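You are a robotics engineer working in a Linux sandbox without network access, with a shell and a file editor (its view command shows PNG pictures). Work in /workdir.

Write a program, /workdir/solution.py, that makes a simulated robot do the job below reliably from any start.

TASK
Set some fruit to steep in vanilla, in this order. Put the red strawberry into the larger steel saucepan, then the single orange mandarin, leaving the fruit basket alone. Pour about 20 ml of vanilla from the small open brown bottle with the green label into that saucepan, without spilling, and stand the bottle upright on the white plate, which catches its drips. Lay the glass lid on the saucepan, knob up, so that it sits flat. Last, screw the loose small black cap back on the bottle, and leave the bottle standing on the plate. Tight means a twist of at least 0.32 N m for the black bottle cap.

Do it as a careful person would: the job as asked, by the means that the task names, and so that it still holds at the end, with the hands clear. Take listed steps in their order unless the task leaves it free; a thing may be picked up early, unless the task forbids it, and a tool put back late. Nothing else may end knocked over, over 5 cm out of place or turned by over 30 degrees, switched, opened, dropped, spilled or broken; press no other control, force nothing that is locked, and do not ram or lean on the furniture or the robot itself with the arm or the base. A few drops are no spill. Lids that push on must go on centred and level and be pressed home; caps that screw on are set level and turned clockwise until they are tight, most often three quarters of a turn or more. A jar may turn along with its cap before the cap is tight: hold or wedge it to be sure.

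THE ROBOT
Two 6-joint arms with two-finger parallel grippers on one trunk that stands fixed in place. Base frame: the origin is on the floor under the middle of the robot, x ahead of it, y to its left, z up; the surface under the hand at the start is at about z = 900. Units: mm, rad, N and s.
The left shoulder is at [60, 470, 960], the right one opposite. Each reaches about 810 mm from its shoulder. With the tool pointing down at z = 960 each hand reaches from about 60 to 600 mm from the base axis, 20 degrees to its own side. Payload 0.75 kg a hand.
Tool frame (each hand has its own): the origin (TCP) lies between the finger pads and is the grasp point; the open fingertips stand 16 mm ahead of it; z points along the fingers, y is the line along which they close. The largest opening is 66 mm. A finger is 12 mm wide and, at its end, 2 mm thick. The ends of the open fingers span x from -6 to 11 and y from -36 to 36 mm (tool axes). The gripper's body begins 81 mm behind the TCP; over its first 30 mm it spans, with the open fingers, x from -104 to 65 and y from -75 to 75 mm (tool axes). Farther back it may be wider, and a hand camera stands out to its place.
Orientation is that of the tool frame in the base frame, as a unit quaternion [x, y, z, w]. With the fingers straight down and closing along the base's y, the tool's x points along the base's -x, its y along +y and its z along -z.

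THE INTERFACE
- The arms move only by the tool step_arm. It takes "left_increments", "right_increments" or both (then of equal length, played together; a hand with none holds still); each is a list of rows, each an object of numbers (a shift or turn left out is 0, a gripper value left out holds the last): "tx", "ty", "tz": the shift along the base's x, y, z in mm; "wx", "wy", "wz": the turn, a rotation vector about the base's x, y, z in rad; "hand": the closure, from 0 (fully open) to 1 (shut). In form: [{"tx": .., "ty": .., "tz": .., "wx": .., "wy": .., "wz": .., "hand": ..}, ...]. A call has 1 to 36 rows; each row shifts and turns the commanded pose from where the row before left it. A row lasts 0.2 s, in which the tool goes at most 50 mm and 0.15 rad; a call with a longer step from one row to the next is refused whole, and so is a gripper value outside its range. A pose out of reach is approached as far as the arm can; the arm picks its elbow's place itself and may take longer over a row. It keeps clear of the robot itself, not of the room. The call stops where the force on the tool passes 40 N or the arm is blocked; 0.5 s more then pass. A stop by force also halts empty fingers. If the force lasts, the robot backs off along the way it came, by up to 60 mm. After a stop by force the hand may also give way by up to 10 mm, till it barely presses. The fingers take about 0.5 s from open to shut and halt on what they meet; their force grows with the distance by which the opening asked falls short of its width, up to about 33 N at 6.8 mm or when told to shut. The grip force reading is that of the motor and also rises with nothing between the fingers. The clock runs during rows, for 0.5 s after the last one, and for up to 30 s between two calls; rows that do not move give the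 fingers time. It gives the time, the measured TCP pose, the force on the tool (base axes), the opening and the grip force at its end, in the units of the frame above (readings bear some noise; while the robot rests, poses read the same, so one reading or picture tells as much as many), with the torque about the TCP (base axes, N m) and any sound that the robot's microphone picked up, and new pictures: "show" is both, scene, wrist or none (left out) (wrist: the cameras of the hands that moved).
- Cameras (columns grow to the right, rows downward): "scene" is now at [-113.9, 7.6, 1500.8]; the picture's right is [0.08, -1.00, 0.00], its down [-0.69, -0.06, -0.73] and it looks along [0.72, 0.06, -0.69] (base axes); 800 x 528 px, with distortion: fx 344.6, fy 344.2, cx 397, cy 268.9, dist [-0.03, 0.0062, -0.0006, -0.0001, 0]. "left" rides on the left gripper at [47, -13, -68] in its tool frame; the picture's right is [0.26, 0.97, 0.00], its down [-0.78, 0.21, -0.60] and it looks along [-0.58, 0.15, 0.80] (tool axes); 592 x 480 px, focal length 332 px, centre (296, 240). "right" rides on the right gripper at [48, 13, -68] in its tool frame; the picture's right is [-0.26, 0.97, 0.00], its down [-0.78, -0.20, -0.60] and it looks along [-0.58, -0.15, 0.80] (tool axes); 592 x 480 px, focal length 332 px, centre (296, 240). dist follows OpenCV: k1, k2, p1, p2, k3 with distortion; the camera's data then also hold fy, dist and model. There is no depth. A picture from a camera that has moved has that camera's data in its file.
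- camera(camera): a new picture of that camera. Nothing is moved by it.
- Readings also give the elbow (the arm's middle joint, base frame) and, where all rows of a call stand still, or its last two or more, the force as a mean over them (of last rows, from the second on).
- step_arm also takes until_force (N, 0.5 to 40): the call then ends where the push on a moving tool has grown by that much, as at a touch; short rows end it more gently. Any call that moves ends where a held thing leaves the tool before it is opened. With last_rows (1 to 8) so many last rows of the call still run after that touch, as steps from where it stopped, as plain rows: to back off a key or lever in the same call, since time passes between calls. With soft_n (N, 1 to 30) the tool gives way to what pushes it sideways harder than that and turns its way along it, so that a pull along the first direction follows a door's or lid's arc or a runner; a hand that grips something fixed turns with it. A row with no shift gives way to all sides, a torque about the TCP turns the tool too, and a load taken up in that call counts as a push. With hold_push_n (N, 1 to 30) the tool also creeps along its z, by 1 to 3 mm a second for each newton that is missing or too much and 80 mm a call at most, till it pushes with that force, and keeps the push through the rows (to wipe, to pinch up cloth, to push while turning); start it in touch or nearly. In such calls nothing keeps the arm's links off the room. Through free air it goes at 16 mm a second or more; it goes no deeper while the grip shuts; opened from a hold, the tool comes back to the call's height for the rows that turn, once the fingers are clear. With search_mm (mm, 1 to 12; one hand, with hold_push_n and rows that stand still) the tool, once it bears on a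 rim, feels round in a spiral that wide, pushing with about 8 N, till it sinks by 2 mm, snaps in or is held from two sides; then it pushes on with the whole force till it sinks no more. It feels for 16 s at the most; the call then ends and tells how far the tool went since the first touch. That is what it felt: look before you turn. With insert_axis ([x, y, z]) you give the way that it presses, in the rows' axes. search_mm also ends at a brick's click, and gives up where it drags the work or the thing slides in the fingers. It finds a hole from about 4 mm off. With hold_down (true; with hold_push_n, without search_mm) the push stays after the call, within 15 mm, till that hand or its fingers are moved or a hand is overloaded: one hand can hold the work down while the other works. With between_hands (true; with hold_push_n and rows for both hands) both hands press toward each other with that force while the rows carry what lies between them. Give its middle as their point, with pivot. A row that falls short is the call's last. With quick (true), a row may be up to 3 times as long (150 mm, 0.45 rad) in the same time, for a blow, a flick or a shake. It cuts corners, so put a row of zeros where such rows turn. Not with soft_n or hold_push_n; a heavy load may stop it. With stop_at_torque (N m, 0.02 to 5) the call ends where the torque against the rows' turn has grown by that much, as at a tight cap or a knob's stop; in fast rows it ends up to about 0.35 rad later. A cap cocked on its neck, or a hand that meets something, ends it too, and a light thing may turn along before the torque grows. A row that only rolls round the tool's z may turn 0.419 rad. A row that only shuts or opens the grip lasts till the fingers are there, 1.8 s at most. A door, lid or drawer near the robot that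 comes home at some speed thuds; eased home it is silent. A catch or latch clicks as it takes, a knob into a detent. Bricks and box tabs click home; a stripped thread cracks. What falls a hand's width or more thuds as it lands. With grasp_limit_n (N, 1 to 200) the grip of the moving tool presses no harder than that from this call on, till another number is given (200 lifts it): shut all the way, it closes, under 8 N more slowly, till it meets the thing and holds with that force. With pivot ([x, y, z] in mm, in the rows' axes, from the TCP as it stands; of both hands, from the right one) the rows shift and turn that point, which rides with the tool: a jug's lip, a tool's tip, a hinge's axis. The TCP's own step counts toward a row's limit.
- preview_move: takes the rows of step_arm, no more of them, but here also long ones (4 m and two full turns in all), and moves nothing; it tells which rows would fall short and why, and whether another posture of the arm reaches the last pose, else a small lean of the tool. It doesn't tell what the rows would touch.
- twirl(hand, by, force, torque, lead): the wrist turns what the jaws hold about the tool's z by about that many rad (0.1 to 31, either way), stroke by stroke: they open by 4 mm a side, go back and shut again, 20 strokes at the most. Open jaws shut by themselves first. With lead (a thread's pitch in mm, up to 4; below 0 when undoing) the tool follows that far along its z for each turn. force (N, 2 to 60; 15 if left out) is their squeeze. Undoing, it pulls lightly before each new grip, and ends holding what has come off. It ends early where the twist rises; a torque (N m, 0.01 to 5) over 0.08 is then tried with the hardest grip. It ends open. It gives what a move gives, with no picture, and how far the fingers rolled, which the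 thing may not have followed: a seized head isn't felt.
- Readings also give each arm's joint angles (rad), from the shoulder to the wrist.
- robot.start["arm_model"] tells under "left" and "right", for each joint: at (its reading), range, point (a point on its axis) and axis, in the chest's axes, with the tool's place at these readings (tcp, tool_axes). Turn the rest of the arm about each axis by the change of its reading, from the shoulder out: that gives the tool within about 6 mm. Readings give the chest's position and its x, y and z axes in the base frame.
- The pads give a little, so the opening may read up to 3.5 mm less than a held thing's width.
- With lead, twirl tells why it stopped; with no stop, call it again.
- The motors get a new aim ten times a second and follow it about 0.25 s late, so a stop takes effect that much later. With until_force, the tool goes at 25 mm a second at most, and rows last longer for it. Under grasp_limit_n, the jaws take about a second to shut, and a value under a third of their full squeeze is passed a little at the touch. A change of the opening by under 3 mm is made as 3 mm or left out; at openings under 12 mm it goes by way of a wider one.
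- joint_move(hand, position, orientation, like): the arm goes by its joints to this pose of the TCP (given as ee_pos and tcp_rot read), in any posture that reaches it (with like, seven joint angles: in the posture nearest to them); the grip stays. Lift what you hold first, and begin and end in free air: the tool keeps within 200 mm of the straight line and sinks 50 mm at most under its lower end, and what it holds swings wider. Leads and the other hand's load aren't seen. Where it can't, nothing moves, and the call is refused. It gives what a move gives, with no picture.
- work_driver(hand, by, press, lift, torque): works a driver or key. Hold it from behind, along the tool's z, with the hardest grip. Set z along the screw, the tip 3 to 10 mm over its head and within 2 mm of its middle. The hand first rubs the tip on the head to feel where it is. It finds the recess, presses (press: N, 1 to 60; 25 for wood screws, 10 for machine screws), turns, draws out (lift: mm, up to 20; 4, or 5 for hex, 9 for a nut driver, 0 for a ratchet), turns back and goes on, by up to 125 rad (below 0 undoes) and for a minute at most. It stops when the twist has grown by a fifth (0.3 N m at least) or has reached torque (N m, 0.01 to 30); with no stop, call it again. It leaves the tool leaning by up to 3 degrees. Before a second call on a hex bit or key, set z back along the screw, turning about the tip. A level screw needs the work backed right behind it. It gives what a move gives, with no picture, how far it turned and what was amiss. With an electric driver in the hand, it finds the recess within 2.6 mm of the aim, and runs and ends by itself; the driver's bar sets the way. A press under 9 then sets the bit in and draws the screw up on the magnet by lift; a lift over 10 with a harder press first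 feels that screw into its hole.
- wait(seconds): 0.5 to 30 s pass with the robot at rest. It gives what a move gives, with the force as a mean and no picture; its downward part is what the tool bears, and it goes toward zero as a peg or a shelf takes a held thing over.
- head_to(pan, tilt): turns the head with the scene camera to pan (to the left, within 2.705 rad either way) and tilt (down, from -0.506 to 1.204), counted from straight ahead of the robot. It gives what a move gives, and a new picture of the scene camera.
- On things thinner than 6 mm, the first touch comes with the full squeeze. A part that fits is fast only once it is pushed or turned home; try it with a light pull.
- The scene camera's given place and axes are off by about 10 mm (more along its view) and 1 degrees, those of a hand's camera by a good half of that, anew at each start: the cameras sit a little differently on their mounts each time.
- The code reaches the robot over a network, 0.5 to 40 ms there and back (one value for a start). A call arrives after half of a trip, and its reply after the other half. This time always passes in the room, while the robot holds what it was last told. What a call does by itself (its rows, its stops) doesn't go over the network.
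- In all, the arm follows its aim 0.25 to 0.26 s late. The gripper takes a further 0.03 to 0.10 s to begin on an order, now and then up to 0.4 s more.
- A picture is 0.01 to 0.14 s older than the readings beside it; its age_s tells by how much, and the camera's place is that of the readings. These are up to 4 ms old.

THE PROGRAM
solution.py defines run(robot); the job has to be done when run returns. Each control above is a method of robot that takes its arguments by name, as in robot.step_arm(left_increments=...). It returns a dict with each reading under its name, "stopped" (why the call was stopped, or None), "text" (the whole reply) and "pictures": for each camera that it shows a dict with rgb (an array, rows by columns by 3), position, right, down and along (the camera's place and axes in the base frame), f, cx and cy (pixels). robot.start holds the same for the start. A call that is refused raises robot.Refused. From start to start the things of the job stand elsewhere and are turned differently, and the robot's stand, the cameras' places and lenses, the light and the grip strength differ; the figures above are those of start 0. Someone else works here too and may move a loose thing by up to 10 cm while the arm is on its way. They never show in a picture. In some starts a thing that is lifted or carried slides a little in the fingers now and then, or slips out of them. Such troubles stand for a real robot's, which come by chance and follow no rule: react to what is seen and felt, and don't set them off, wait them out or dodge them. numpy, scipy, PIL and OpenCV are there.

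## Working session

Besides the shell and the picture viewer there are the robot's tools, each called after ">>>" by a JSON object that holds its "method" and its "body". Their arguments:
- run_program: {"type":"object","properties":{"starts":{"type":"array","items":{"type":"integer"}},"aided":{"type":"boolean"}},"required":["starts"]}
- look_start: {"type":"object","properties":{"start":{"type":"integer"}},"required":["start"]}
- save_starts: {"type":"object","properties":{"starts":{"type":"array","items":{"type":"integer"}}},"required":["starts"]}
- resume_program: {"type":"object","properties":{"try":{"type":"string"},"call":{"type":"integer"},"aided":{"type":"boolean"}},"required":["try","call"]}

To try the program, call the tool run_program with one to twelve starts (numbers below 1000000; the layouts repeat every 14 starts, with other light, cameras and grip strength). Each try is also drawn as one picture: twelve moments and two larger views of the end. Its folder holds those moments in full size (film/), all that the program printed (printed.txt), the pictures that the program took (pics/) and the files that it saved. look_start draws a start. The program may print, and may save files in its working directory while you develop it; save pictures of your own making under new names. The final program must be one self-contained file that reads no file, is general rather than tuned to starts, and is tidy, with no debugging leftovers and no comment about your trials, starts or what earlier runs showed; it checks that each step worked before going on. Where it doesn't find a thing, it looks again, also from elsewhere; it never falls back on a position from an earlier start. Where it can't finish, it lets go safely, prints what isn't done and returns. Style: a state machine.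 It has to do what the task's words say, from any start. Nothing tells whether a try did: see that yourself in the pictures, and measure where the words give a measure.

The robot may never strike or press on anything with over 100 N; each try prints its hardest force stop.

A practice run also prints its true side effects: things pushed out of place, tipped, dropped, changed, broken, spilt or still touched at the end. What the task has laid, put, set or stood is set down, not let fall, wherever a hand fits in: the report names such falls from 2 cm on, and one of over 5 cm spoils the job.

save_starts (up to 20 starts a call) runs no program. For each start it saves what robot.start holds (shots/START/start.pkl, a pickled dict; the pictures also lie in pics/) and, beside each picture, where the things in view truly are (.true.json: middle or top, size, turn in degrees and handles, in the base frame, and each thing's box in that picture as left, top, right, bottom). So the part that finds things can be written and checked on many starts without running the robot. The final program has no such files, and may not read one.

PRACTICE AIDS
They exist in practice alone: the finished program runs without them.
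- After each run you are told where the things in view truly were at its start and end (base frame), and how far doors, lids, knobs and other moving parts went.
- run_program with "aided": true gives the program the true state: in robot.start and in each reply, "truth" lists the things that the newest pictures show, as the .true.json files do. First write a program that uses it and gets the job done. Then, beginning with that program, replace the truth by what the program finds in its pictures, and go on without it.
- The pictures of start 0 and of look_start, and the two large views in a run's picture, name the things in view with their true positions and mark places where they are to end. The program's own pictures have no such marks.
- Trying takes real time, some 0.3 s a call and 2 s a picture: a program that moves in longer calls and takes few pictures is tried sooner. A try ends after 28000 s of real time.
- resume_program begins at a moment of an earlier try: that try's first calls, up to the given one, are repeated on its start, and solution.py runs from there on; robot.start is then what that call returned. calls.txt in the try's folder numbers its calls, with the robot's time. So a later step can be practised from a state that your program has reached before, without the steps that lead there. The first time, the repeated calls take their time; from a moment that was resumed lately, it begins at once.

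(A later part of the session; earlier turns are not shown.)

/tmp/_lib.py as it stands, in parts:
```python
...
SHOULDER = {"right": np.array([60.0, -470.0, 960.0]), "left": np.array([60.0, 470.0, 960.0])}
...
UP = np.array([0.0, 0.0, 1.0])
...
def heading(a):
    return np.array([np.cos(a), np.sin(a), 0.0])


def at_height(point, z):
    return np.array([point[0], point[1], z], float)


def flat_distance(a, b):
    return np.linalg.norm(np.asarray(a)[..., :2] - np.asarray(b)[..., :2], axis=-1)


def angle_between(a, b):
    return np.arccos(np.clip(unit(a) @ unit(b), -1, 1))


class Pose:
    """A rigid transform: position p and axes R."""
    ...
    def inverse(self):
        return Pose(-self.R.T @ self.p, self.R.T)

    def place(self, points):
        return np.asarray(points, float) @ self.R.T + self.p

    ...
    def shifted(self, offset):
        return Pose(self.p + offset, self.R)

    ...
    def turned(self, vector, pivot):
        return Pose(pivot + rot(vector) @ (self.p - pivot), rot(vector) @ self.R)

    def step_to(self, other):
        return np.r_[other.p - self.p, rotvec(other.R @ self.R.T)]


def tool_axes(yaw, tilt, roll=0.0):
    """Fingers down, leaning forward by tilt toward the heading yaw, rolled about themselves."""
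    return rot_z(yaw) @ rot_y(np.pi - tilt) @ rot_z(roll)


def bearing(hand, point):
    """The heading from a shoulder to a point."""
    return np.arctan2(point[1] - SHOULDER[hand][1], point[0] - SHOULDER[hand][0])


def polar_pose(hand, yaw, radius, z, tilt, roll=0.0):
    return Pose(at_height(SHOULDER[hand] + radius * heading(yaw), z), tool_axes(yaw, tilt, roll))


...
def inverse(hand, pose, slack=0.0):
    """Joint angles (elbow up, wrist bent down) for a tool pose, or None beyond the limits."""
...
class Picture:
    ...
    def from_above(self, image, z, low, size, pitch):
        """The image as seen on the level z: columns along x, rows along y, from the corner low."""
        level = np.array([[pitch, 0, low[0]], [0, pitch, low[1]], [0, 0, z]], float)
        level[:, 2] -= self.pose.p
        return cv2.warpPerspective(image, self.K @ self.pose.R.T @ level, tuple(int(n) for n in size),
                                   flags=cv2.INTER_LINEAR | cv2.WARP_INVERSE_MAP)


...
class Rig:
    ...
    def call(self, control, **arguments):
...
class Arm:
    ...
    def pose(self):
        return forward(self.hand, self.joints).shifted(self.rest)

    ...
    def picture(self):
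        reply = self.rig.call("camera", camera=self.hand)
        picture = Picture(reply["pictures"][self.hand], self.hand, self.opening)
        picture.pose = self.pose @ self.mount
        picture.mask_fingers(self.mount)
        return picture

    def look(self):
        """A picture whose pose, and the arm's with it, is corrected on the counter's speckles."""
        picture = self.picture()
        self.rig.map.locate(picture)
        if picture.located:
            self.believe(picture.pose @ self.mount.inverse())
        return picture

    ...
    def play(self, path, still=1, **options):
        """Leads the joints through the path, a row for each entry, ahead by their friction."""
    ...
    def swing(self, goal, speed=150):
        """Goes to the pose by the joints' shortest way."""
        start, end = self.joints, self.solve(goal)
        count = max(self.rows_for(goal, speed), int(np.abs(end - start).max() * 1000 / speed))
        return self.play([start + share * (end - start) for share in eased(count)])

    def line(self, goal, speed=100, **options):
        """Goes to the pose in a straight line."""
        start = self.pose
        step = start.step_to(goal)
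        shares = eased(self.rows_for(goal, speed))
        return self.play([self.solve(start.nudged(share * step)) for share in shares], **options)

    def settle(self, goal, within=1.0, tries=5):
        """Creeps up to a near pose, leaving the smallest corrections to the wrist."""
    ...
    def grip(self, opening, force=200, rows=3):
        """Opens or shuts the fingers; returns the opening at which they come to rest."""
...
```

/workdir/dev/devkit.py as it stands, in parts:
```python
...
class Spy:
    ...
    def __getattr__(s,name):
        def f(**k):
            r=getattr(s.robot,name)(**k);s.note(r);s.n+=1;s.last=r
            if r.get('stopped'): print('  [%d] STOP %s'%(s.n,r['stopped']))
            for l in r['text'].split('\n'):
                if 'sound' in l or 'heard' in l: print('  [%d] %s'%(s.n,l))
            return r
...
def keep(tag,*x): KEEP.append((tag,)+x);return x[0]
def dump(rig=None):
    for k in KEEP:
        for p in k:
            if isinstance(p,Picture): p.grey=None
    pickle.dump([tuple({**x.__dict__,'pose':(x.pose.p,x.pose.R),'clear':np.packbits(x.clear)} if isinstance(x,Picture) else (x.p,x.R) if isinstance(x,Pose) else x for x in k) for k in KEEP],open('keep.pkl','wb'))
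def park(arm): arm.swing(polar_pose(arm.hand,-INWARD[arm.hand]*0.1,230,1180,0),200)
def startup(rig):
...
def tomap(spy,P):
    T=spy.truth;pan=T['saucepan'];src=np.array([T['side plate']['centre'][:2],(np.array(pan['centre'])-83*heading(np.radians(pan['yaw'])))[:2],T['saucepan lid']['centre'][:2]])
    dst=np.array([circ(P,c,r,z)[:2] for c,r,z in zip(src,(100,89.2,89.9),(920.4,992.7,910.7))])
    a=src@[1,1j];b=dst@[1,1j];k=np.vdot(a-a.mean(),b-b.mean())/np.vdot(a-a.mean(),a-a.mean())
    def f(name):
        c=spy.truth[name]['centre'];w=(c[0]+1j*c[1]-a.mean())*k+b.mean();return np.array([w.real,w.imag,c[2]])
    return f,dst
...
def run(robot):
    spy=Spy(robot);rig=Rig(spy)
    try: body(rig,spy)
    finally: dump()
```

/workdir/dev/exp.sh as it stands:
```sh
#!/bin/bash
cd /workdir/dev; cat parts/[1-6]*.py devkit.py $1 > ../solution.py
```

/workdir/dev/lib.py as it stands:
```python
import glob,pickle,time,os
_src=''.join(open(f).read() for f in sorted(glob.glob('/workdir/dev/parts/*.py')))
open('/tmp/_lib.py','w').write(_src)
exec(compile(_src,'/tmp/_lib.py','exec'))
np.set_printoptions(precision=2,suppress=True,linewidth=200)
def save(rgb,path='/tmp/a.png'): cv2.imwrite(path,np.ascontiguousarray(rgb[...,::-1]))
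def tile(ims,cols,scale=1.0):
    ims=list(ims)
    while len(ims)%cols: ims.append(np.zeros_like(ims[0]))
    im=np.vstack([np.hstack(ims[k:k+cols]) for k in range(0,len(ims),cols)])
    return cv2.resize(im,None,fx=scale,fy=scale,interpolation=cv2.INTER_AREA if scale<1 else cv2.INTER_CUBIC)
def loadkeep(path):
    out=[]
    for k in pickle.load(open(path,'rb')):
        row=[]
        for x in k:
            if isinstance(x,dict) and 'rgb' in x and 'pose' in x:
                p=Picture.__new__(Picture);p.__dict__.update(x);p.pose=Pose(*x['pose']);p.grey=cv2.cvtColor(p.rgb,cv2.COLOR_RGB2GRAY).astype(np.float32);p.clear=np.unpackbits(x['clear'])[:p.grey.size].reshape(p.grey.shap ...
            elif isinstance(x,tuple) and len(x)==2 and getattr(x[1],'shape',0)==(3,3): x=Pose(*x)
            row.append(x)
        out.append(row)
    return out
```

```bash
cd /workdir/dev; cat > e4.py <<'E'
def body(rig,spy):
    P=startup(rig);where,(plate,pan,lid)=tomap(spy,P)
    R,L=rig.arms['right'],rig.arms['left']
    s=where('strawberry');G=Pose(s+[0,0,10],tool_axes(bearing('right',s),0))
    R.swing(G.shifted([0,0,150]));R.look();R.line(G.shifted([0,0,50]));keep('straw',R.look());R.settle(G.shifted([0,0,50]));R.line(G,40);keep('straw',R.look());R.settle(G)
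    print('grip',R.grip(0,5,8),rig.readings['right_grip_force']);R.line(G.shifted([0,0,160]),60);keep('straw',R.look());print(spy.truth['strawberry'],R.pose.p)
    rb=bearing('right',pan);D=flat_distance(pan,SHOULDER['right'])
    R.swing(polar_pose('right',rb,D-35,1060,0.9),100);keep('straw',R.look());g=polar_pose('right',rb,D-35,1005,0.8);R.line(g,40);keep('straw',R.look());print(R.settle(g),spy.truth['strawberry'],R.pose.p)
    R.grip(50);keep('straw',R.look());print(spy.truth['strawberry']);R.line(polar_pose('right',rb,D-60,1100,0.9));R.grip(66)
    bottle=at_height(where('vanilla extract bottle'),900)
    yaw=bearing('right',bottle)-0.4;G=Pose(bottle+[0,0,50],tool_axes(yaw,np.radians(60)))
    pre=G.shifted(-70*G.R[:,2]+[0,0,10])
    R.swing(pre.shifted([0,0,100]));R.look();R.line(pre);p=keep('pre',R.look());print(p.located,R.pose.step_to(pre),R.settle(pre))
    R.line(G,50);print(R.pose.step_to(G));p=keep('at',R.look());print(p.located,R.pose.step_to(G),R.settle(G))
    print('grip',R.grip(0),rig.readings['right_grip_force']);p=keep('held',R.look())
    held=R.pose.inverse()@Pose(bottle)
    R.line(G.shifted([0,0,130]),50);p=keep('lifted',R.look());print(spy.truth['vanilla extract bottle'],R.pose.place(held.place([0,0,62])))
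    L.swing(polar_pose('left',bearing('left',pan),530,1110,0.15));keep('obs',L.look())
    mouth=at_height(pan,1065)-15*heading(rb)
    def pourpose(psi):
        Rt=tool_axes(rb-0.35,np.radians(75),-psi);R0=tool_axes(rb-0.35,np.radians(75),-1.45)
        return Pose(mouth-R0@held.place([0,0,123.5]),Rt)
    R.swing(pourpose(0).shifted([0,0,40]),80);R.line(pourpose(0.8),60);R.settle(pourpose(0.8))
    rig.call('head_to',pan=0.05,tilt=0.7)
    for k in range(30):
        R.play([R.joints-[0,0,0,0,0,0.035]],still=3)
        th=np.degrees(angle_between((R.pose@held).R[:,2],UP))
        p=keep('pour',L.picture(),th,R.pose@held)
        if k%3==0: keep('own',R.look(),th)
        T=spy.truth
        print(k,'th %.1f'%th,'t',rig.readings['time'],[{a:b for a,b in T[n].items() if a not in('name','size','box','handles','foot_top_z','yaw')} for n in ('vanilla extract bottle','saucepan')])
    R.line(pourpose(0.3),60);keep('after',L.picture())
    R.swing(G.shifted([0,0,130]),80);R.line(G.shifted([0,0,10]),50);R.look();R.line(G,20);R.grip(66);R.line(pre);park(R)
    L.swing(polar_pose('left',bearing('left',pan),690,1100,0.8,-2.95));keep('top',L.look())
E
./exp.sh e4.py; python3 - <<'E'
from lib import *
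pan=np.array([610,30,0.]);rb=bearing('right',pan);D=743
for p in (polar_pose('right',rb,D-35,1060,0.9),polar_pose('right',rb,D-35,1005,0.8),polar_pose('right',rb,D-60,1100,0.9)): print(inverse('right',p))
for p in (polar_pose('left',bearing('left',pan),530,1110,0.15),polar_pose('left',bearing('left',pan),690,1100,0.8,-2.95)): print(inverse('left',p))
E
```

```text
[ 0.74  0.8   0.57 -0.    0.87  0.  ]
[ 0.74  0.86  0.59 -0.    0.89  0.  ]
[ 0.74  0.68  0.67 -0.    0.9   0.  ]
None
None
```

```bash
cd /workdir/dev; sed -i "s/pan),530,1110,0.15/pan),520,1110,0.25/; s/pan),690,1100,0.8,-2.95/pan),680,1110,0.9,-2.95/" e4.py; ./exp.sh e4.py; python3 - <<'E'
from lib import *
pan=np.array([610,30,0.])
for p in (polar_pose('left',bearing('left',pan),520,1110,0.25),polar_pose('left',bearing('left',pan),680,1110,0.9,-2.95)): print(inverse('left',p))
E
```

```text
[-0.67  0.47  0.75 -0.    1.67  0.  ]
[-0.67  0.67  0.64 -0.    0.93 -2.95]
```

>>> {"method": "run_program", "body": {"starts": [3], "aided": true}}

```text
start 3: the program ran to its end; ended at 233 s after 191 calls; force stops 0; side effects: none; picture: runs/008_start3/film.png
truly, at the start (base frame, mm): strawberry middle [320.0, -243.0, 922.0], turned -131.0 degrees; saucepan middle [693.0, 30.0, 949.0], turned 0.0 degrees; mandarin middle [566.0, 181.0, 923.0], turned 89.0 degrees; vanilla extract bottle middle [500.0, -159.0, 962.0], turned 170.0 degrees; side plate middle [395.0, -10.0, 910.0], turned -90.0 degrees; saucepan lid middle [371.0, 237.0, 929.0], turned 81.0 degrees; silicone spatula middle [430.0, 500.0, 906.0], turned -90.0 degrees; ramekin middle [650.0, -410.0, 923.0], turned -90.0 degrees; hob power key middle [644.0, 505.0, 903.0], slid to -0.0 (shut 0.0, open 2.0);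 hob plus key middle [644.0, 542.0, 903.0], slid to -0.0 (shut 0.0, open 2.0); hob minus key middle [644.0, 570.0, 903.0], slid to -0.0 (shut 0.0, open 2.0)
truly, at the end (base frame, mm): strawberry middle [565.0, 27.0, 921.0], turned 171.0 degrees; saucepan middle [680.0, 43.0, 949.0], turned 12.0 degrees; mandarin middle [566.0, 181.0, 923.0], turned 89.0 degrees; vanilla extract bottle middle [497.0, -159.0, 962.0], turned 171.0 degrees; side plate middle [395.0, -10.0, 910.0], turned -90.0 degrees; saucepan lid middle [371.0, 237.0, 929.0], turned 81.0 degrees; black bottle cap middle [395.0, -62.0, 914.0], turned -90.0 degrees; spoon middle [690.0, -135.0, 909.0], turned 2.0 degrees; measuring cup middle [704.0, 253.0, 928.0], turned -125.0 degrees; teaspoon middle [680.0, -200.0, 907.0], turned -4.0 degrees; dial middle [890.0, -150.0, 948.0], turned to 0.0 degrees (shut 0.0, open 355.0); double cream carton middle [930.0, 200.0, 966.0], turned -65.0 degrees; whisk middle [730.0, -290.0, 927.0], turned 3.0 degrees; kitchen timer middle [890.0, -150.0, 917.0], turned -90.0 degrees; measuring jug middle [1000.0, 30.0, 972.0], turned -110.0 degrees
truly, parts that move: hob power key slides from 0 (shut) to 2 (open) mm: -0 at the start, -0 to -0 on the way, -0 at the end; hob plus key slides from 0 (shut) to 2 (open) mm: -0 at the start, -0 to -0 on the way, -0 at the end; hob minus key slides from 0 (shut) to 2 (open) mm: -0 at the start, -0 to -0 on the way, -0 at the end; dial turns from 0 (shut) to 355 (open) degrees: 0 at the start, 0 to 0 on the way, 0 at the end; top baking drawer slides from 0 (shut) to 380 (open) mm: 0 at the start, 0 to 0 on the way, 0 at the end; back right ring key slides from 0 (shut) to 2 (open) mm: -0 at the start, -0 to -0 on the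 way, -0 at the end; front right ring key slides from 0 (shut) to 2 (open) mm: -0 at the start, -0 to -0 on the way, -0 at the end; back left ring key slides from 0 (shut) to 2 (open) mm: -0 at the start, -0 to -0 on the way, -0 at the end
0], 'tilt': 0}]
8 th 60.0 t 177.6 [{'centre': [640.0, -14.0, 1047.0], 'tilt': 60}, {'centre': [691.0, 31.0, 949.0], 'tilt': 0}]
9 th 62.1 t 178.9 [{'centre': [639.0, -13.0, 1047.0], 'tilt': 62}, {'centre': [691.0, 31.0, 949.0], 'tilt': 0}]
10 th 63.8 t 180.3 [{'centre': [638.0, -13.0, 1047.0], 'tilt': 64}, {'centre': [689.0, 32.0, 949.0], 'tilt': 0}]
11 th 65.8 t 181.6 [{'centre': [639.0, -13.0, 1048.0], 'tilt': 66}, {'centre': [689.0, 32.0, 949.0], 'tilt': 0}]
12 th 67.4 t 183.0 [{'centre': [638.0, -12.0, 1048.0], 'tilt': 67}, {'centre': [688.0, 33.0, 949.0], 'tilt': 0}]
13 th 69.0 t 184.4 [{'centre': [637.0, -11.0, 1048.0], 'tilt': 69}, {'centre': [687.0, 33.0, 949.0], 'tilt': 0}]
14 th 71.4 t 185.7 [{'centre': [637.0, -11.0, 1048.0], 'tilt': 71}, {'centre': [685.0, 34.0, 949.0], 'tilt': 0}]
15 th 73.2 t 187.0 [{'centre': [637.0, -11.0, 1048.0], 'tilt': 73}, {'centre': [685.0, 34.0, 949.0], 'tilt': 0}]
16 th 75.4 t 188.4 [{'centre': [637.0, -12.0, 1048.0], 'tilt': 75}, {'centre': [684.0, 35.0, 949.0], 'tilt': 0}]
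17 th 77.3 t 189.8 [{'centre': [639.0, -14.0, 1048.0], 'tilt': 77}, {'centre': [683.0, 35.0, 949.0], 'tilt': 0}]
18 th 79.2 t 191.1 [{'centre': [639.0, -13.0, 1048.0], 'tilt': 79}, {'centre': [683.0, 35.0, 949.0], 'tilt': 0}]
19 th 81.6 t 192.5 [{'centre': [642.0, -17.0, 1047.0], 'tilt': 81}, {'centre': [682.0, 35.0, 949.0], 'tilt': 0}]
20 th 83.3 t 193.8 [{'centre': [642.0, -18.0, 1046.0], 'tilt': 83}, {'centre': [682.0, 35.0, 949.0], 'tilt': 0}]
21 th 85.2 t 195.2 [{'centre': [642.0, -18.0, 1045.0], 'tilt': 85}, {'centre': [682.0, 35.0, 949.0], 'tilt': 0}]
22 th 86.3 t 196.6 [{'centre': [641.0, -17.0, 1045.0], 'tilt': 86}, {'centre': [681.0, 35.0, 949.0], 'tilt': 0}]
23 th 88.1 t 197.9 [{'centre': [640.0, -15.0, 1045.0], 'tilt': 88}, {'centre': [680.0, 35.0, 949.0], 'tilt': 0}]
24 th 89.7 t 199.2 [{'centre': [639.0, -14.0, 1045.0], 'tilt': 89}, {'centre': [680.0, 35.0, 949.0], 'tilt': 0}]
25 th 91.8 t 200.6 [{'centre': [639.0, -14.0, 1045.0], 'tilt': 91}, {'centre': [679.0, 35.0, 949.0], 'tilt': 0}]
26 th 93.4 t 202.0 [{'centre': [639.0, -15.0, 1045.0], 'tilt': 93}, {'centre': [678.0, 35.0, 949.0], 'tilt': 0}]
27 th 95.0 t 203.3 [{'centre': [638.0, -14.0, 1045.0], 'tilt': 95}, {'centre': [677.0, 36.0, 949.0], 'tilt': 0}]
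28 th 96.4 t 204.7 [{'centre': [638.0, -14.0, 1044.0], 'tilt': 96}, {'centre': [676.0, 36.0, 949.0], 'tilt': 0}]
29 th 98.2 t 206.0 [{'centre': [638.0, -14.0, 1044.0], 'tilt': 98}, {'centre': [675.0, 36.0, 949.0], 'tilt': 0}]
```

```bash
cd /workdir/dev; head -22 ../runs/008_start3/printed.txt | cut -c1-220; python3 - <<'E'
from lib import *
K=loadkeep('../runs/008_start3/keep.pkl')
pp=[k for k in K if k[0]=='pour']
ims=[]
for i in (0,8,14,18,22,25,27,29):
    im=pp[i][1].rgb.copy();cv2.putText(im,'%.0f'%pp[i][2],(10,30),0,1,(255,255,0),2);ims.append(im[60:380,90:490])
ims+= [[k for k in K if k[0]==t][-1][1].rgb[60:380,90:490] for t in ('own','after','top','straw')]
save(tile(ims,4))
E
```

```text
grip 35.4 4.4
{'name': 'strawberry', 'centre': [318.0, -244.0, 1080.0], 'size': [35.0, 39.0, 44.0], 'yaw': -131.0, 'tilt': 0, 'foot_top_z': [1058.0, 1102.0]} [ 316.2  -247.41 1090.17]
5.27590934393181 {'name': 'strawberry', 'centre': [590.0, 11.0, 1002.0], 'size': [35.0, 39.0, 44.0], 'yaw': -127.0, 'tilt': 46, 'foot_top_z': [973.0, 1032.0]} [ 583.81    1.41 1010.08]
{'name': 'strawberry', 'centre': [570.0, 63.0, 921.0], 'size': [35.0, 39.0, 44.0], 'yaw': 162.0, 'tilt': 95, 'foot_top_z': [893.0, 948.0]}
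True [  1.32   1.33 -12.1   -0.02   0.03  -0.  ] 0.3932849106633575
[ 0.33  0.59  0.88  0.    0.   -0.  ]
True [ 0.16  0.29  1.05  0.    0.   -0.  ] 4.040596916325725
grip 46.9 33.0
{'name': 'vanilla extract bottle', 'centre': [499.0, -157.0, 1084.0], 'size': [49.0, 49.0, 124.0], 'yaw': 171.0, 'tilt': 1, 'foot_top_z': [1021.0, 1146.0]} [ 498.82 -162.94 1084.05]
0 th 46.8 t 166.8 [{'centre': [643.0, -18.0, 1051.0], 'tilt': 47}, {'centre': [693.0, 30.0, 949.0], 'tilt': 0}]
1 th 48.6 t 168.2 [{'centre': [643.0, -19.0, 1050.0], 'tilt': 48}, {'centre': [693.0, 30.0, 949.0], 'tilt': 0}]
2 th 50.3 t 169.5 [{'centre': [643.0, -18.0, 1049.0], 'tilt': 50}, {'centre': [693.0, 30.0, 949.0], 'tilt': 0}]
3 th 52.3 t 170.8 [{'centre': [643.0, -20.0, 1046.0], 'tilt': 52}, {'centre': [693.0, 30.0, 949.0], 'tilt': 0}]
4 th 53.7 t 172.2 [{'centre': [643.0, -20.0, 1045.0], 'tilt': 53}, {'centre': [693.0, 30.0, 949.0], 'tilt': 0}]
5 th 55.0 t 173.5 [{'centre': [643.0, -19.0, 1045.0], 'tilt': 55}, {'centre': [693.0, 30.0, 949.0], 'tilt': 0}]
6 th 56.4 t 174.9 [{'centre': [642.0, -17.0, 1046.0], 'tilt': 56}, {'centre': [693.0, 30.0, 949.0], 'tilt': 0}]
7 th 57.7 t 176.2 [{'centre': [641.0, -16.0, 1046.0], 'tilt': 58}, {'centre': [692.0, 30.0, 949.0], 'tilt': 0}]
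8 th 60.0 t 177.6 [{'centre': [640.0, -14.0, 1047.0], 'tilt': 60}, {'centre': [691.0, 31.0, 949.0], 'tilt': 0}]
9 th 62.1 t 178.9 [{'centre': [639.0, -13.0, 1047.0], 'tilt': 62}, {'centre': [691.0, 31.0, 949.0], 'tilt': 0}]
10 th 63.8 t 180.3 [{'centre': [638.0, -13.0, 1047.0], 'tilt': 64}, {'centre': [689.0, 32.0, 949.0], 'tilt': 0}]
11 th 65.8 t 181.6 [{'centre': [639.0, -13.0, 1048.0], 'tilt': 66}, {'centre': [689.0, 32.0, 949.0], 'tilt': 0}]
12 th 67.4 t 183.0 [{'centre': [638.0, -12.0, 1048.0], 'tilt': 67}, {'centre': [688.0, 33.0, 949.0], 'tilt': 0}]
```

View /tmp/a.png

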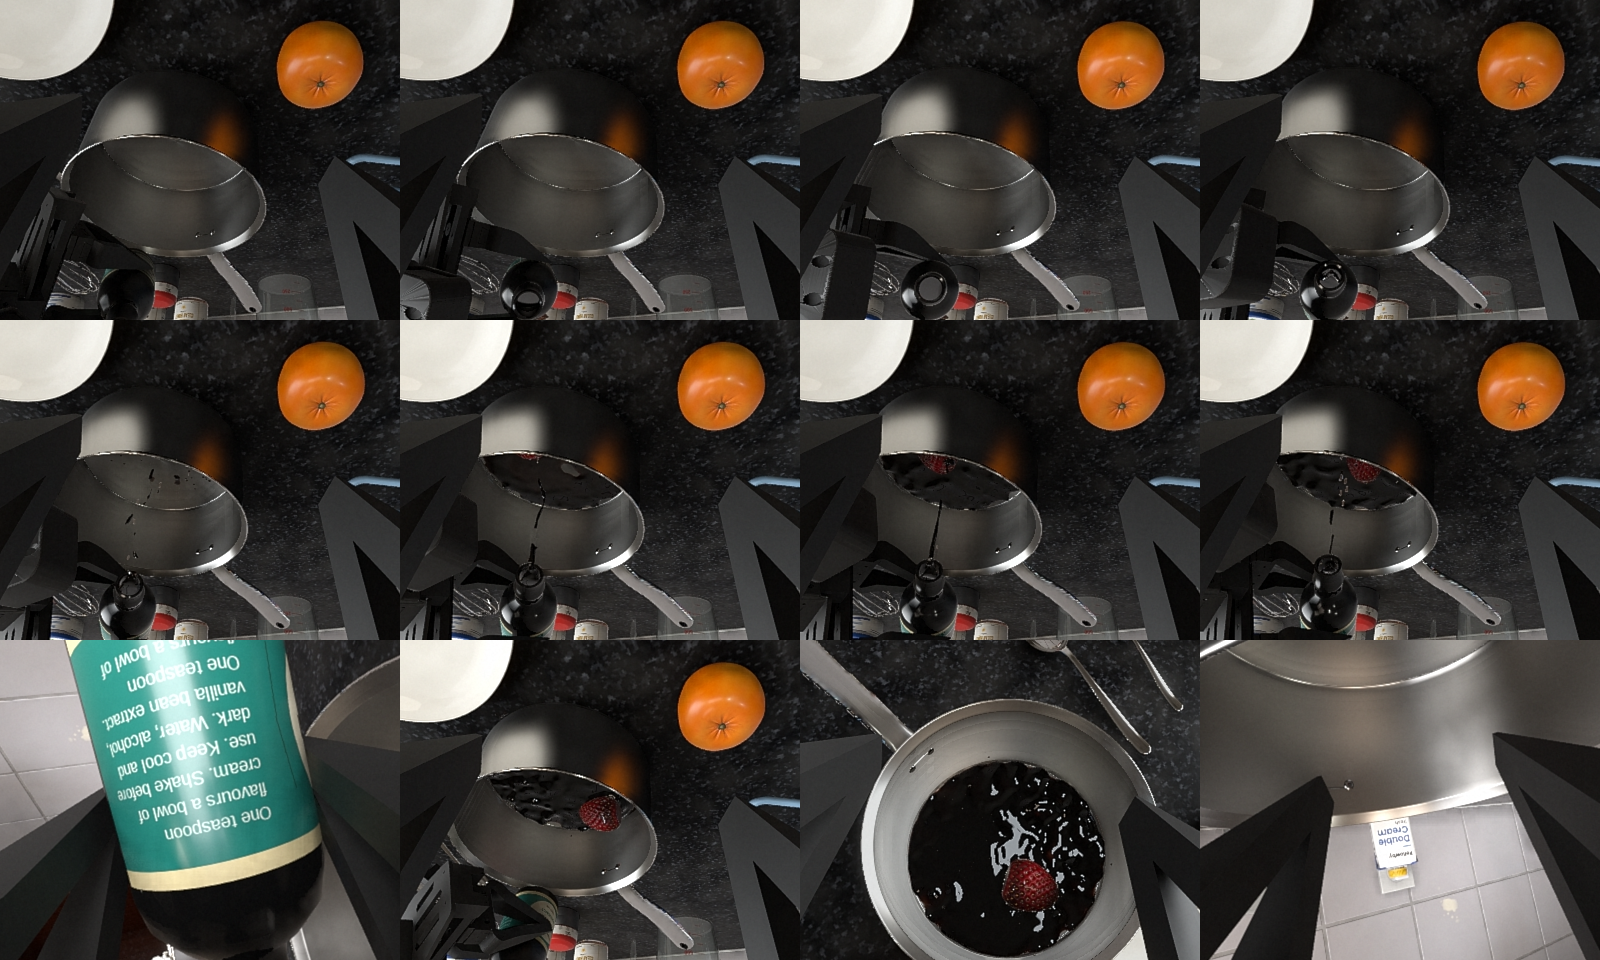

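```bash
cd /workdir/dev
python3 - <<'E'
from lib import *
K=loadkeep('../runs/008_start3/keep.pkl')
pp=[k for k in K if k[0]=='pour']
ims=[]
for i in range(19,27):
    im=cv2.resize(pp[i][1].rgb[170:380,150:350],None,fx=2,fy=2,interpolation=cv2.INTER_CUBIC);im=(255*(im/255.)**0.6).astype(np.uint8);cv2.putText(im,'%.1f'%pp[i][2],(10,30),0,1,(255,255,0),2);ims.append(im)
save(tile(ims,4))
E
```

```text
(no output)
```

View /tmp/a.png

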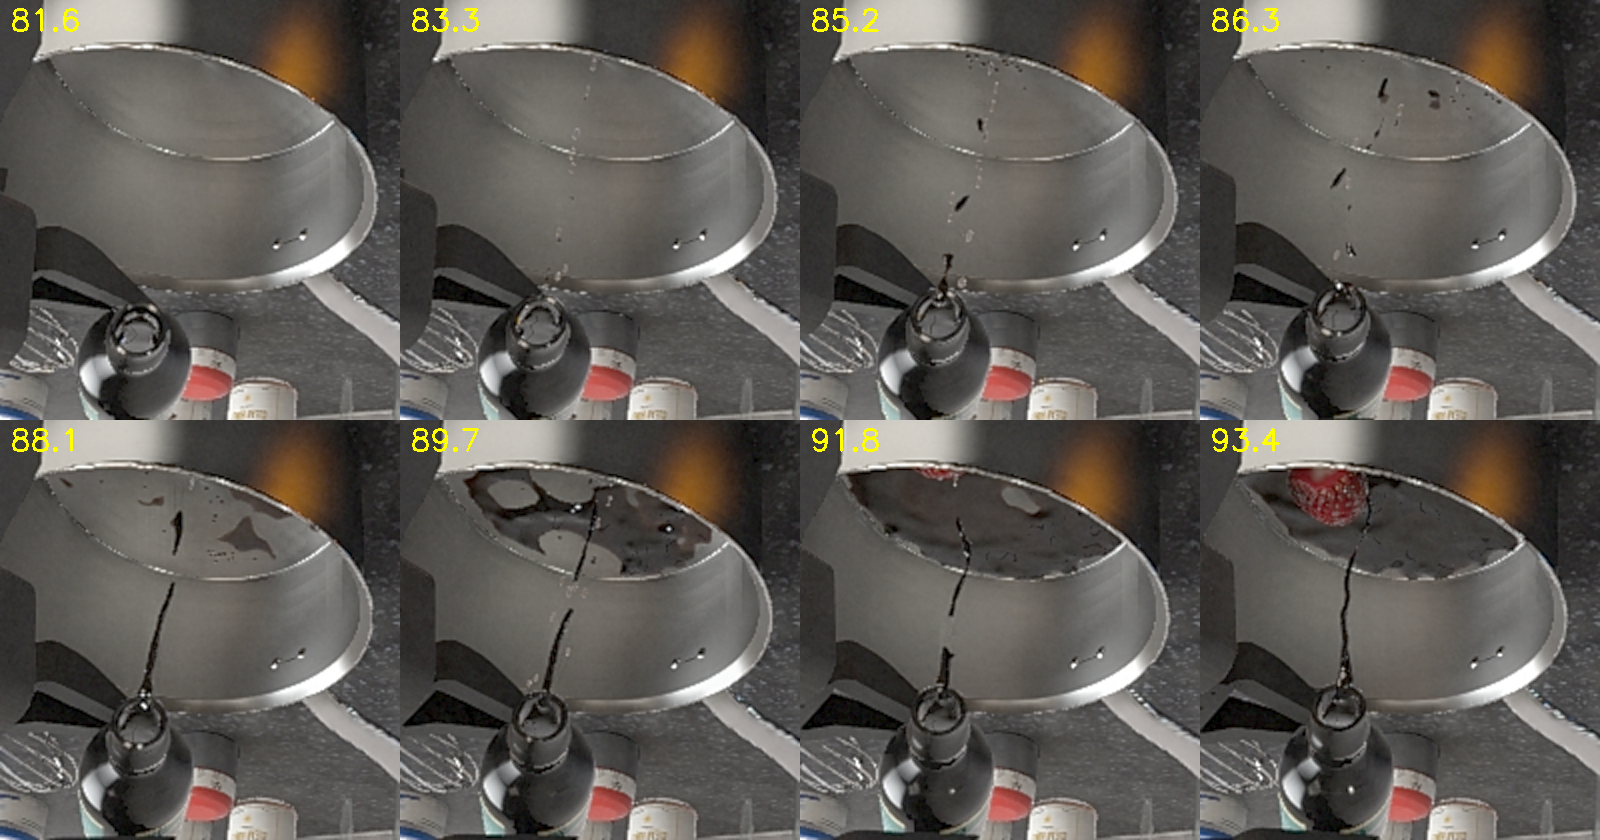

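```bash
cd /workdir/dev; cat > e5.py <<'E'
STOP=88
def body(rig,spy):
    P=startup(rig);where,(plate,pan,lid)=tomap(spy,P)
    R,L=rig.arms['right'],rig.arms['left']
    rb=bearing('right',pan)
    bottle=at_height(where('vanilla extract bottle'),900)
    yaw=bearing('right',bottle)-0.4;G=Pose(bottle+[0,0,50],tool_axes(yaw,np.radians(60)))
    pre=G.shifted(-70*G.R[:,2]+[0,0,10])
    R.swing(pre.shifted([0,0,100]));R.look();R.line(pre);R.look();R.settle(pre)
    R.line(G,50);R.look()
    R.grip(0);R.look()
    held=R.pose.inverse()@Pose(bottle)
    R.line(G.shifted([0,0,150]),50);R.look()
    mouth=at_height(pan,1070)-25*heading(rb)
    def pourpose(psi):
        Rt=tool_axes(rb-0.35,np.radians(72),-psi);R0=tool_axes(rb-0.35,np.radians(72),-1.6)
        return Pose(mouth-R0@held.place([0,0,123.5]),Rt)
    tilt=lambda:np.degrees(angle_between((R.pose@held).R[:,2],UP))
    if STOP:
        R.swing(pourpose(0).shifted([0,0,30]),80);R.line(pourpose(1.0),60);R.settle(pourpose(1.0))
        L.swing(polar_pose('left',bearing('left',pan),600,1170,0.9,-2.95));keep('obs',L.look(),pan)
        while tilt()<STOP:
            R.play([R.joints-[0,0,0,0,0,0.02 if tilt()>77 else 0.06]],still=5)
            if tilt()>77:
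                keep('pour',L.picture(),tilt(),rig.readings['time']);rig.call('wait',seconds=2);keep('pour',L.picture(),tilt(),rig.readings['time'])
        print(tilt(),spy.truth['vanilla extract bottle']['tilt'],spy.truth['saucepan'])
        for k in range(3): rig.call('wait',seconds=3);keep('pour',L.picture(),tilt(),rig.readings['time'])
        R.play([R.joints+[0,0,0,0,0,0.1*k] for k in range(1,6)])
        for k in range(3): rig.call('wait',seconds=3);keep('after',L.picture(),tilt(),rig.readings['time'])
        park(L);R.swing(pourpose(0).shifted([0,0,30]),80)
    mouth=np.array([520,-330,1000.]);rb=bearing('right',mouth)-0.1
    R.swing(pourpose(0).shifted([0,0,100]),80);R.line(pourpose(1.0),60)
    R.play([R.joints-[0,0,0,0,0,0.06*k] for k in range(1,28)]);rig.call('wait',seconds=15);print(tilt())
E
./exp.sh e5.py
```

```text
(no output)
```

>>> {"method": "run_program", "body": {"starts": [3], "aided": true}}

```text
start 3: the program ran to its end; ended at 241 s after 141 calls; force stops 0; side effects: vanilla bottle tipped; spilled 46 ml or g; vanilla bottle is still touched; something was spilt; picture: runs/009_start3/film.png
truly, at the start (base frame, mm): strawberry middle [320.0, -243.0, 922.0], turned -131.0 degrees; saucepan middle [693.0, 30.0, 949.0], turned 0.0 degrees; mandarin middle [566.0, 181.0, 923.0], turned 89.0 degrees; vanilla extract bottle middle [500.0, -159.0, 962.0], turned 170.0 degrees; side plate middle [395.0, -10.0, 910.0], turned -90.0 degrees; saucepan lid middle [371.0, 237.0, 929.0], turned 81.0 degrees; silicone spatula middle [430.0, 500.0, 906.0], turned -90.0 degrees; ramekin middle [650.0, -410.0, 923.0], turned -90.0 degrees; hob power key middle [644.0, 505.0, 903.0], slid to -0.0 (shut 0.0, open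 2.0); hob plus key middle [644.0, 542.0, 903.0], slid to -0.0 (shut 0.0, open 2.0); hob minus key middle [644.0, 570.0, 903.0], slid to -0.0 (shut 0.0, open 2.0)
truly, at the end (base frame, mm): strawberry middle [320.0, -243.0, 922.0], turned -131.0 degrees; saucepan middle [693.0, 30.0, 949.0], turned 0.0 degrees; mandarin middle [566.0, 181.0, 923.0], turned 89.0 degrees; vanilla extract bottle middle [539.0, -391.0, 985.0], turned -150.0 degrees; side plate middle [395.0, -10.0, 910.0], turned -90.0 degrees; saucepan lid middle [371.0, 237.0, 929.0], turned 81.0 degrees; ramekin middle [650.0, -410.0, 923.0], turned -90.0 degrees; whisk middle [730.0, -290.0, 927.0], turned 3.0 degrees; ramekin middle [780.0, -420.0, 923.0], turned -90.0 degrees; teaspoon middle [680.0, -200.0, 907.0], turned -4.0 degrees; silicone spatula middle [430.0, 500.0, 906.0], turned -90.0 degrees; spoon middle [690.0, -135.0, 909.0], turned 2.0 degrees; black bottle cap middle [395.0, -62.0, 914.0], turned -90.0 degrees; lid middle [960.0, -450.0, 944.0], turned -82.0 degrees; cream cheese tub middle [960.0, -450.0, 923.0], turned -82.0 degrees; dial middle [890.0, -150.0, 948.0], turned to 0.0 degrees (shut 0.0, open 355.0)
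truly, parts that move: hob power key slides from 0 (shut) to 2 (open) mm: -0 at the start, -0 to -0 on the way, -0 at the end; hob plus key slides from 0 (shut) to 2 (open) mm: -0 at the start, -0 to -0 on the way, -0 at the end; hob minus key slides from 0 (shut) to 2 (open) mm: -0 at the start, -0 to -0 on the way, -0 at the end; dial turns from 0 (shut) to 355 (open) degrees: 0 at the start, 0 to 0 on the way, 0 at the end; top baking drawer slides from 0 (shut) to 380 (open) mm: 0 at the start, 0 to 0 on the way, 0 at the end; back right ring key slides from 0 (shut) to 2 (open) mm: -0 at the start, -0 to -0 on the way, -0 at the end; front right ring key slides from 0 (shut) to 2 (open) mm: -0 at the start, -0 to -0 on the way, -0 at the end; back left ring key slides from 0 (shut) to 2 (open) mm: -0 at the start, -0 to -0 on the way, -0 at the end
89.10431195180247 89 {'name': 'saucepan', 'centre': [693.0, 30.0, 949.0], 'size': [344.0, 178.0, 97.0], 'yaw': 0.0, 'tilt': 0, 'foot_top_z': [900.0, 997.0], 'handles': [[803.0, 30.0, 985.0]]}
124.51986658262913
```

```bash
cd /workdir/dev
ls -l --time-style=full-iso ../runs/009_start3/pics/*.png | awk '{print substr($7,1,8),$9}' | sed 's/.*pics.\(.*\)/&/' | awk -F/ '{printf "%s %s | ",substr($1,1,8),$NF}'; echo; ls -l --time-style=full-iso ../runs/008_start3/pics/*.png | awk '{print substr($7,1,8),$9}' | awk -F/ 'NR%6==1{printf "%s %s | ",substr($1,1,8),$NF}'; python3 - <<'E'
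from lib import *
K=loadkeep('../runs/009_start3/keep.pkl')
pp=[k for k in K if k[0] in('pour','after')]
pan=[k for k in K if k[0]=='obs'][0][2]
ims=[]
for k in pp:
    im=k[1].from_above(k[1].rgb,904,pan[:2]-100,(266,266),0.75);im=(255*(im/255.)**0.7).astype(np.uint8);cv2.putText(im,'%.1f %.0f'%(k[2],k[3]),(5,20),0,.6,(255,255,0),2);ims.append(im)
print(len(ims))
save(tile(ims[-24:],6))
E
```

```text
00:00:00 000_left.png | 00:00:00 000_right.png | 00:00:00 000_scene.png | 00:00:00 003_right.png | 00:00:00 006_right.png | 00:00:00 008_right.png | 00:00:00 014_left.png | 00:00:00 017_left.png | 00:00:00 019_left.png | 00:00:00 024_right.png | 00:00:00 026_right.png | 00:00:00 028_right.png | 00:00:00 031_right.png | 00:00:00 033_right.png | 00:00:00 035_right.png | 00:00:00 039_left.png | 00:00:00 041_left.png | 00:00:00 044_left.png | 00:00:00 047_left.png | 00:00:00 049_left.png | 00:00:00 051_left.png | 00:00:00 056_right.png | 00:00:00 058_left.png | 00:00:00 061_right.png | 00:00:00 063_right.png | 00:00:00 071_right.png | 00:00:00 074_right.png | 00:00:00 076_right.png | 00:00:00 087_left.png | 00:00:00 098_left.png | 00:00:00 100_left.png | 00:00:00 102_left.png | 00:00:00 104_left.png | 00:00:00 107_left.png | 00:00:00 109_left.png | 00:00:00 111_left.png | 00:00:00 113_left.png | 00:00:00 116_left.png | 00:00:00 118_left.png | 00:00:00 120_left.png | 00:00:00 122_left.png | 00:00:00 125_left.png | 00:00:00 127_left.png | 00:00:00 129_left.png | 00:00:00 131_left.png | 00:00:00 134_left.png | 00:00:00 136_left.png | 00:00:00 138_left.png | 00:00:00 140_left.png | 00:00:00 142_left.png | 00:00:00 145_left.png | 00:00:00 147_left.png | 00:00:00 149_left.png | 00:00:00 152_left.png | 00:00:00 155_left.png | 00:00:00 157_left.png | 00:00:00 160_left.png | 
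00:00:00 000_left.png | 00:00:00 014_left.png | 00:00:00 032_right.png | 00:00:00 048_left.png | 00:00:00 064_right.png | 00:00:00 100_right.png | 00:00:00 132_scene.png | 00:00:00 142_right.png | 00:00:00 154_left.png | 00:00:00 164_right.png | 00:00:00 176_left.png | 00:00:00 187_right.png | 00:00:00 198_left.png | 00:00:00 212_right.png | 28
```

View /tmp/a.png

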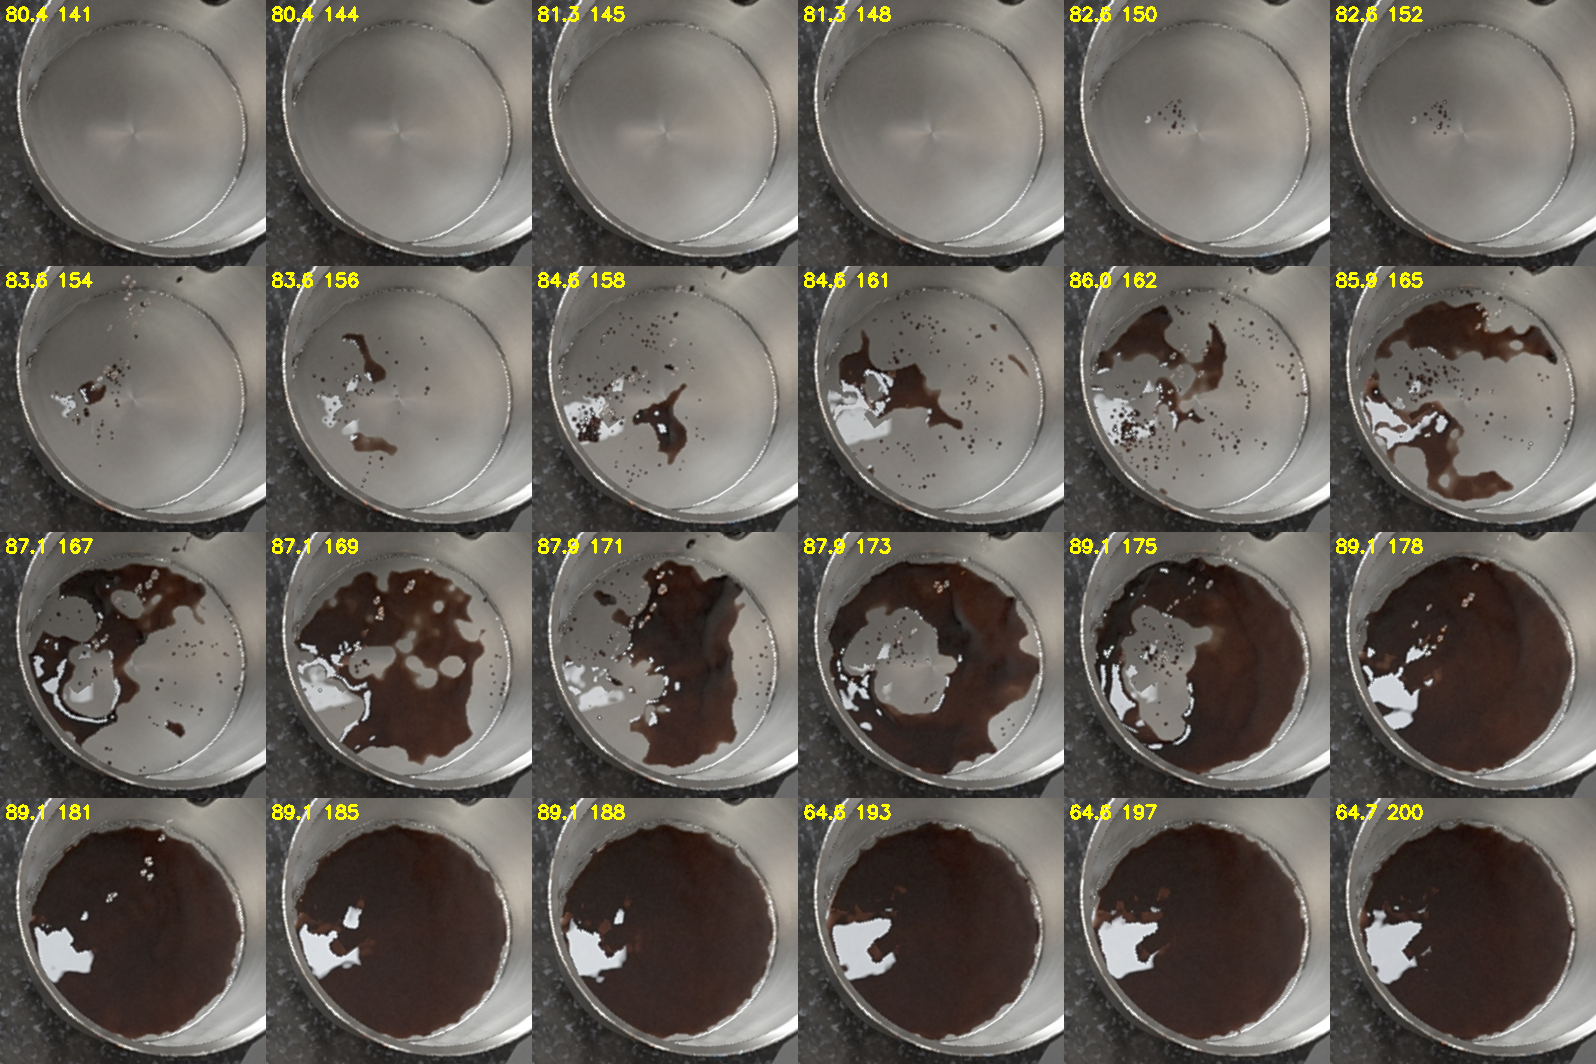

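```bash
cd /workdir/dev; python3 - <<'E'
s=open('devkit.py').read()
s=s.replace("r=getattr(s.robot,name)(**k);","t0=time.time();r=getattr(s.robot,name)(**k);s.notes.append((name,time.time()-t0,r.get('time')));")
s=s.replace("    finally: dump()","""    finally:
        dump();open('timing.txt','w').write(''.join('%s %.1f %s\\n'%n for n in spy.notes));print('real %.0f s'%sum(n[1] for n in spy.notes))""")
open('devkit.py','w').write(s)
E
cat > e6.py <<'E'
def body(rig,spy):
    R=rig.arms['right']
    bottle=at_height(spy.truth['vanilla extract bottle']['centre'],900)
    yaw=bearing('right',bottle)-0.4;G=Pose(bottle+[0,0,53],tool_axes(yaw,np.radians(60)))
    pre=G.shifted(-70*G.R[:,2]+[0,0,10])
    R.swing(pre.shifted([0,0,100]));R.line(pre);R.line(G,50);print(R.grip(0))
    R.line(G.shifted([0,0,100]),80)
    R.swing(polar_pose('right',0.2,560,1010,np.radians(75),-1.0).turned(np.array([0,0,-0.4]),SHOULDER['right']+560*heading(0.2)),150)
    R.play([R.joints-[0,0,0,0,0,0.12*k] for k in range(1,14)]);rig.call('wait',seconds=8);print(spy.truth['vanilla extract bottle'])
E
./exp.sh e6.py
```

```text
(no output)
```

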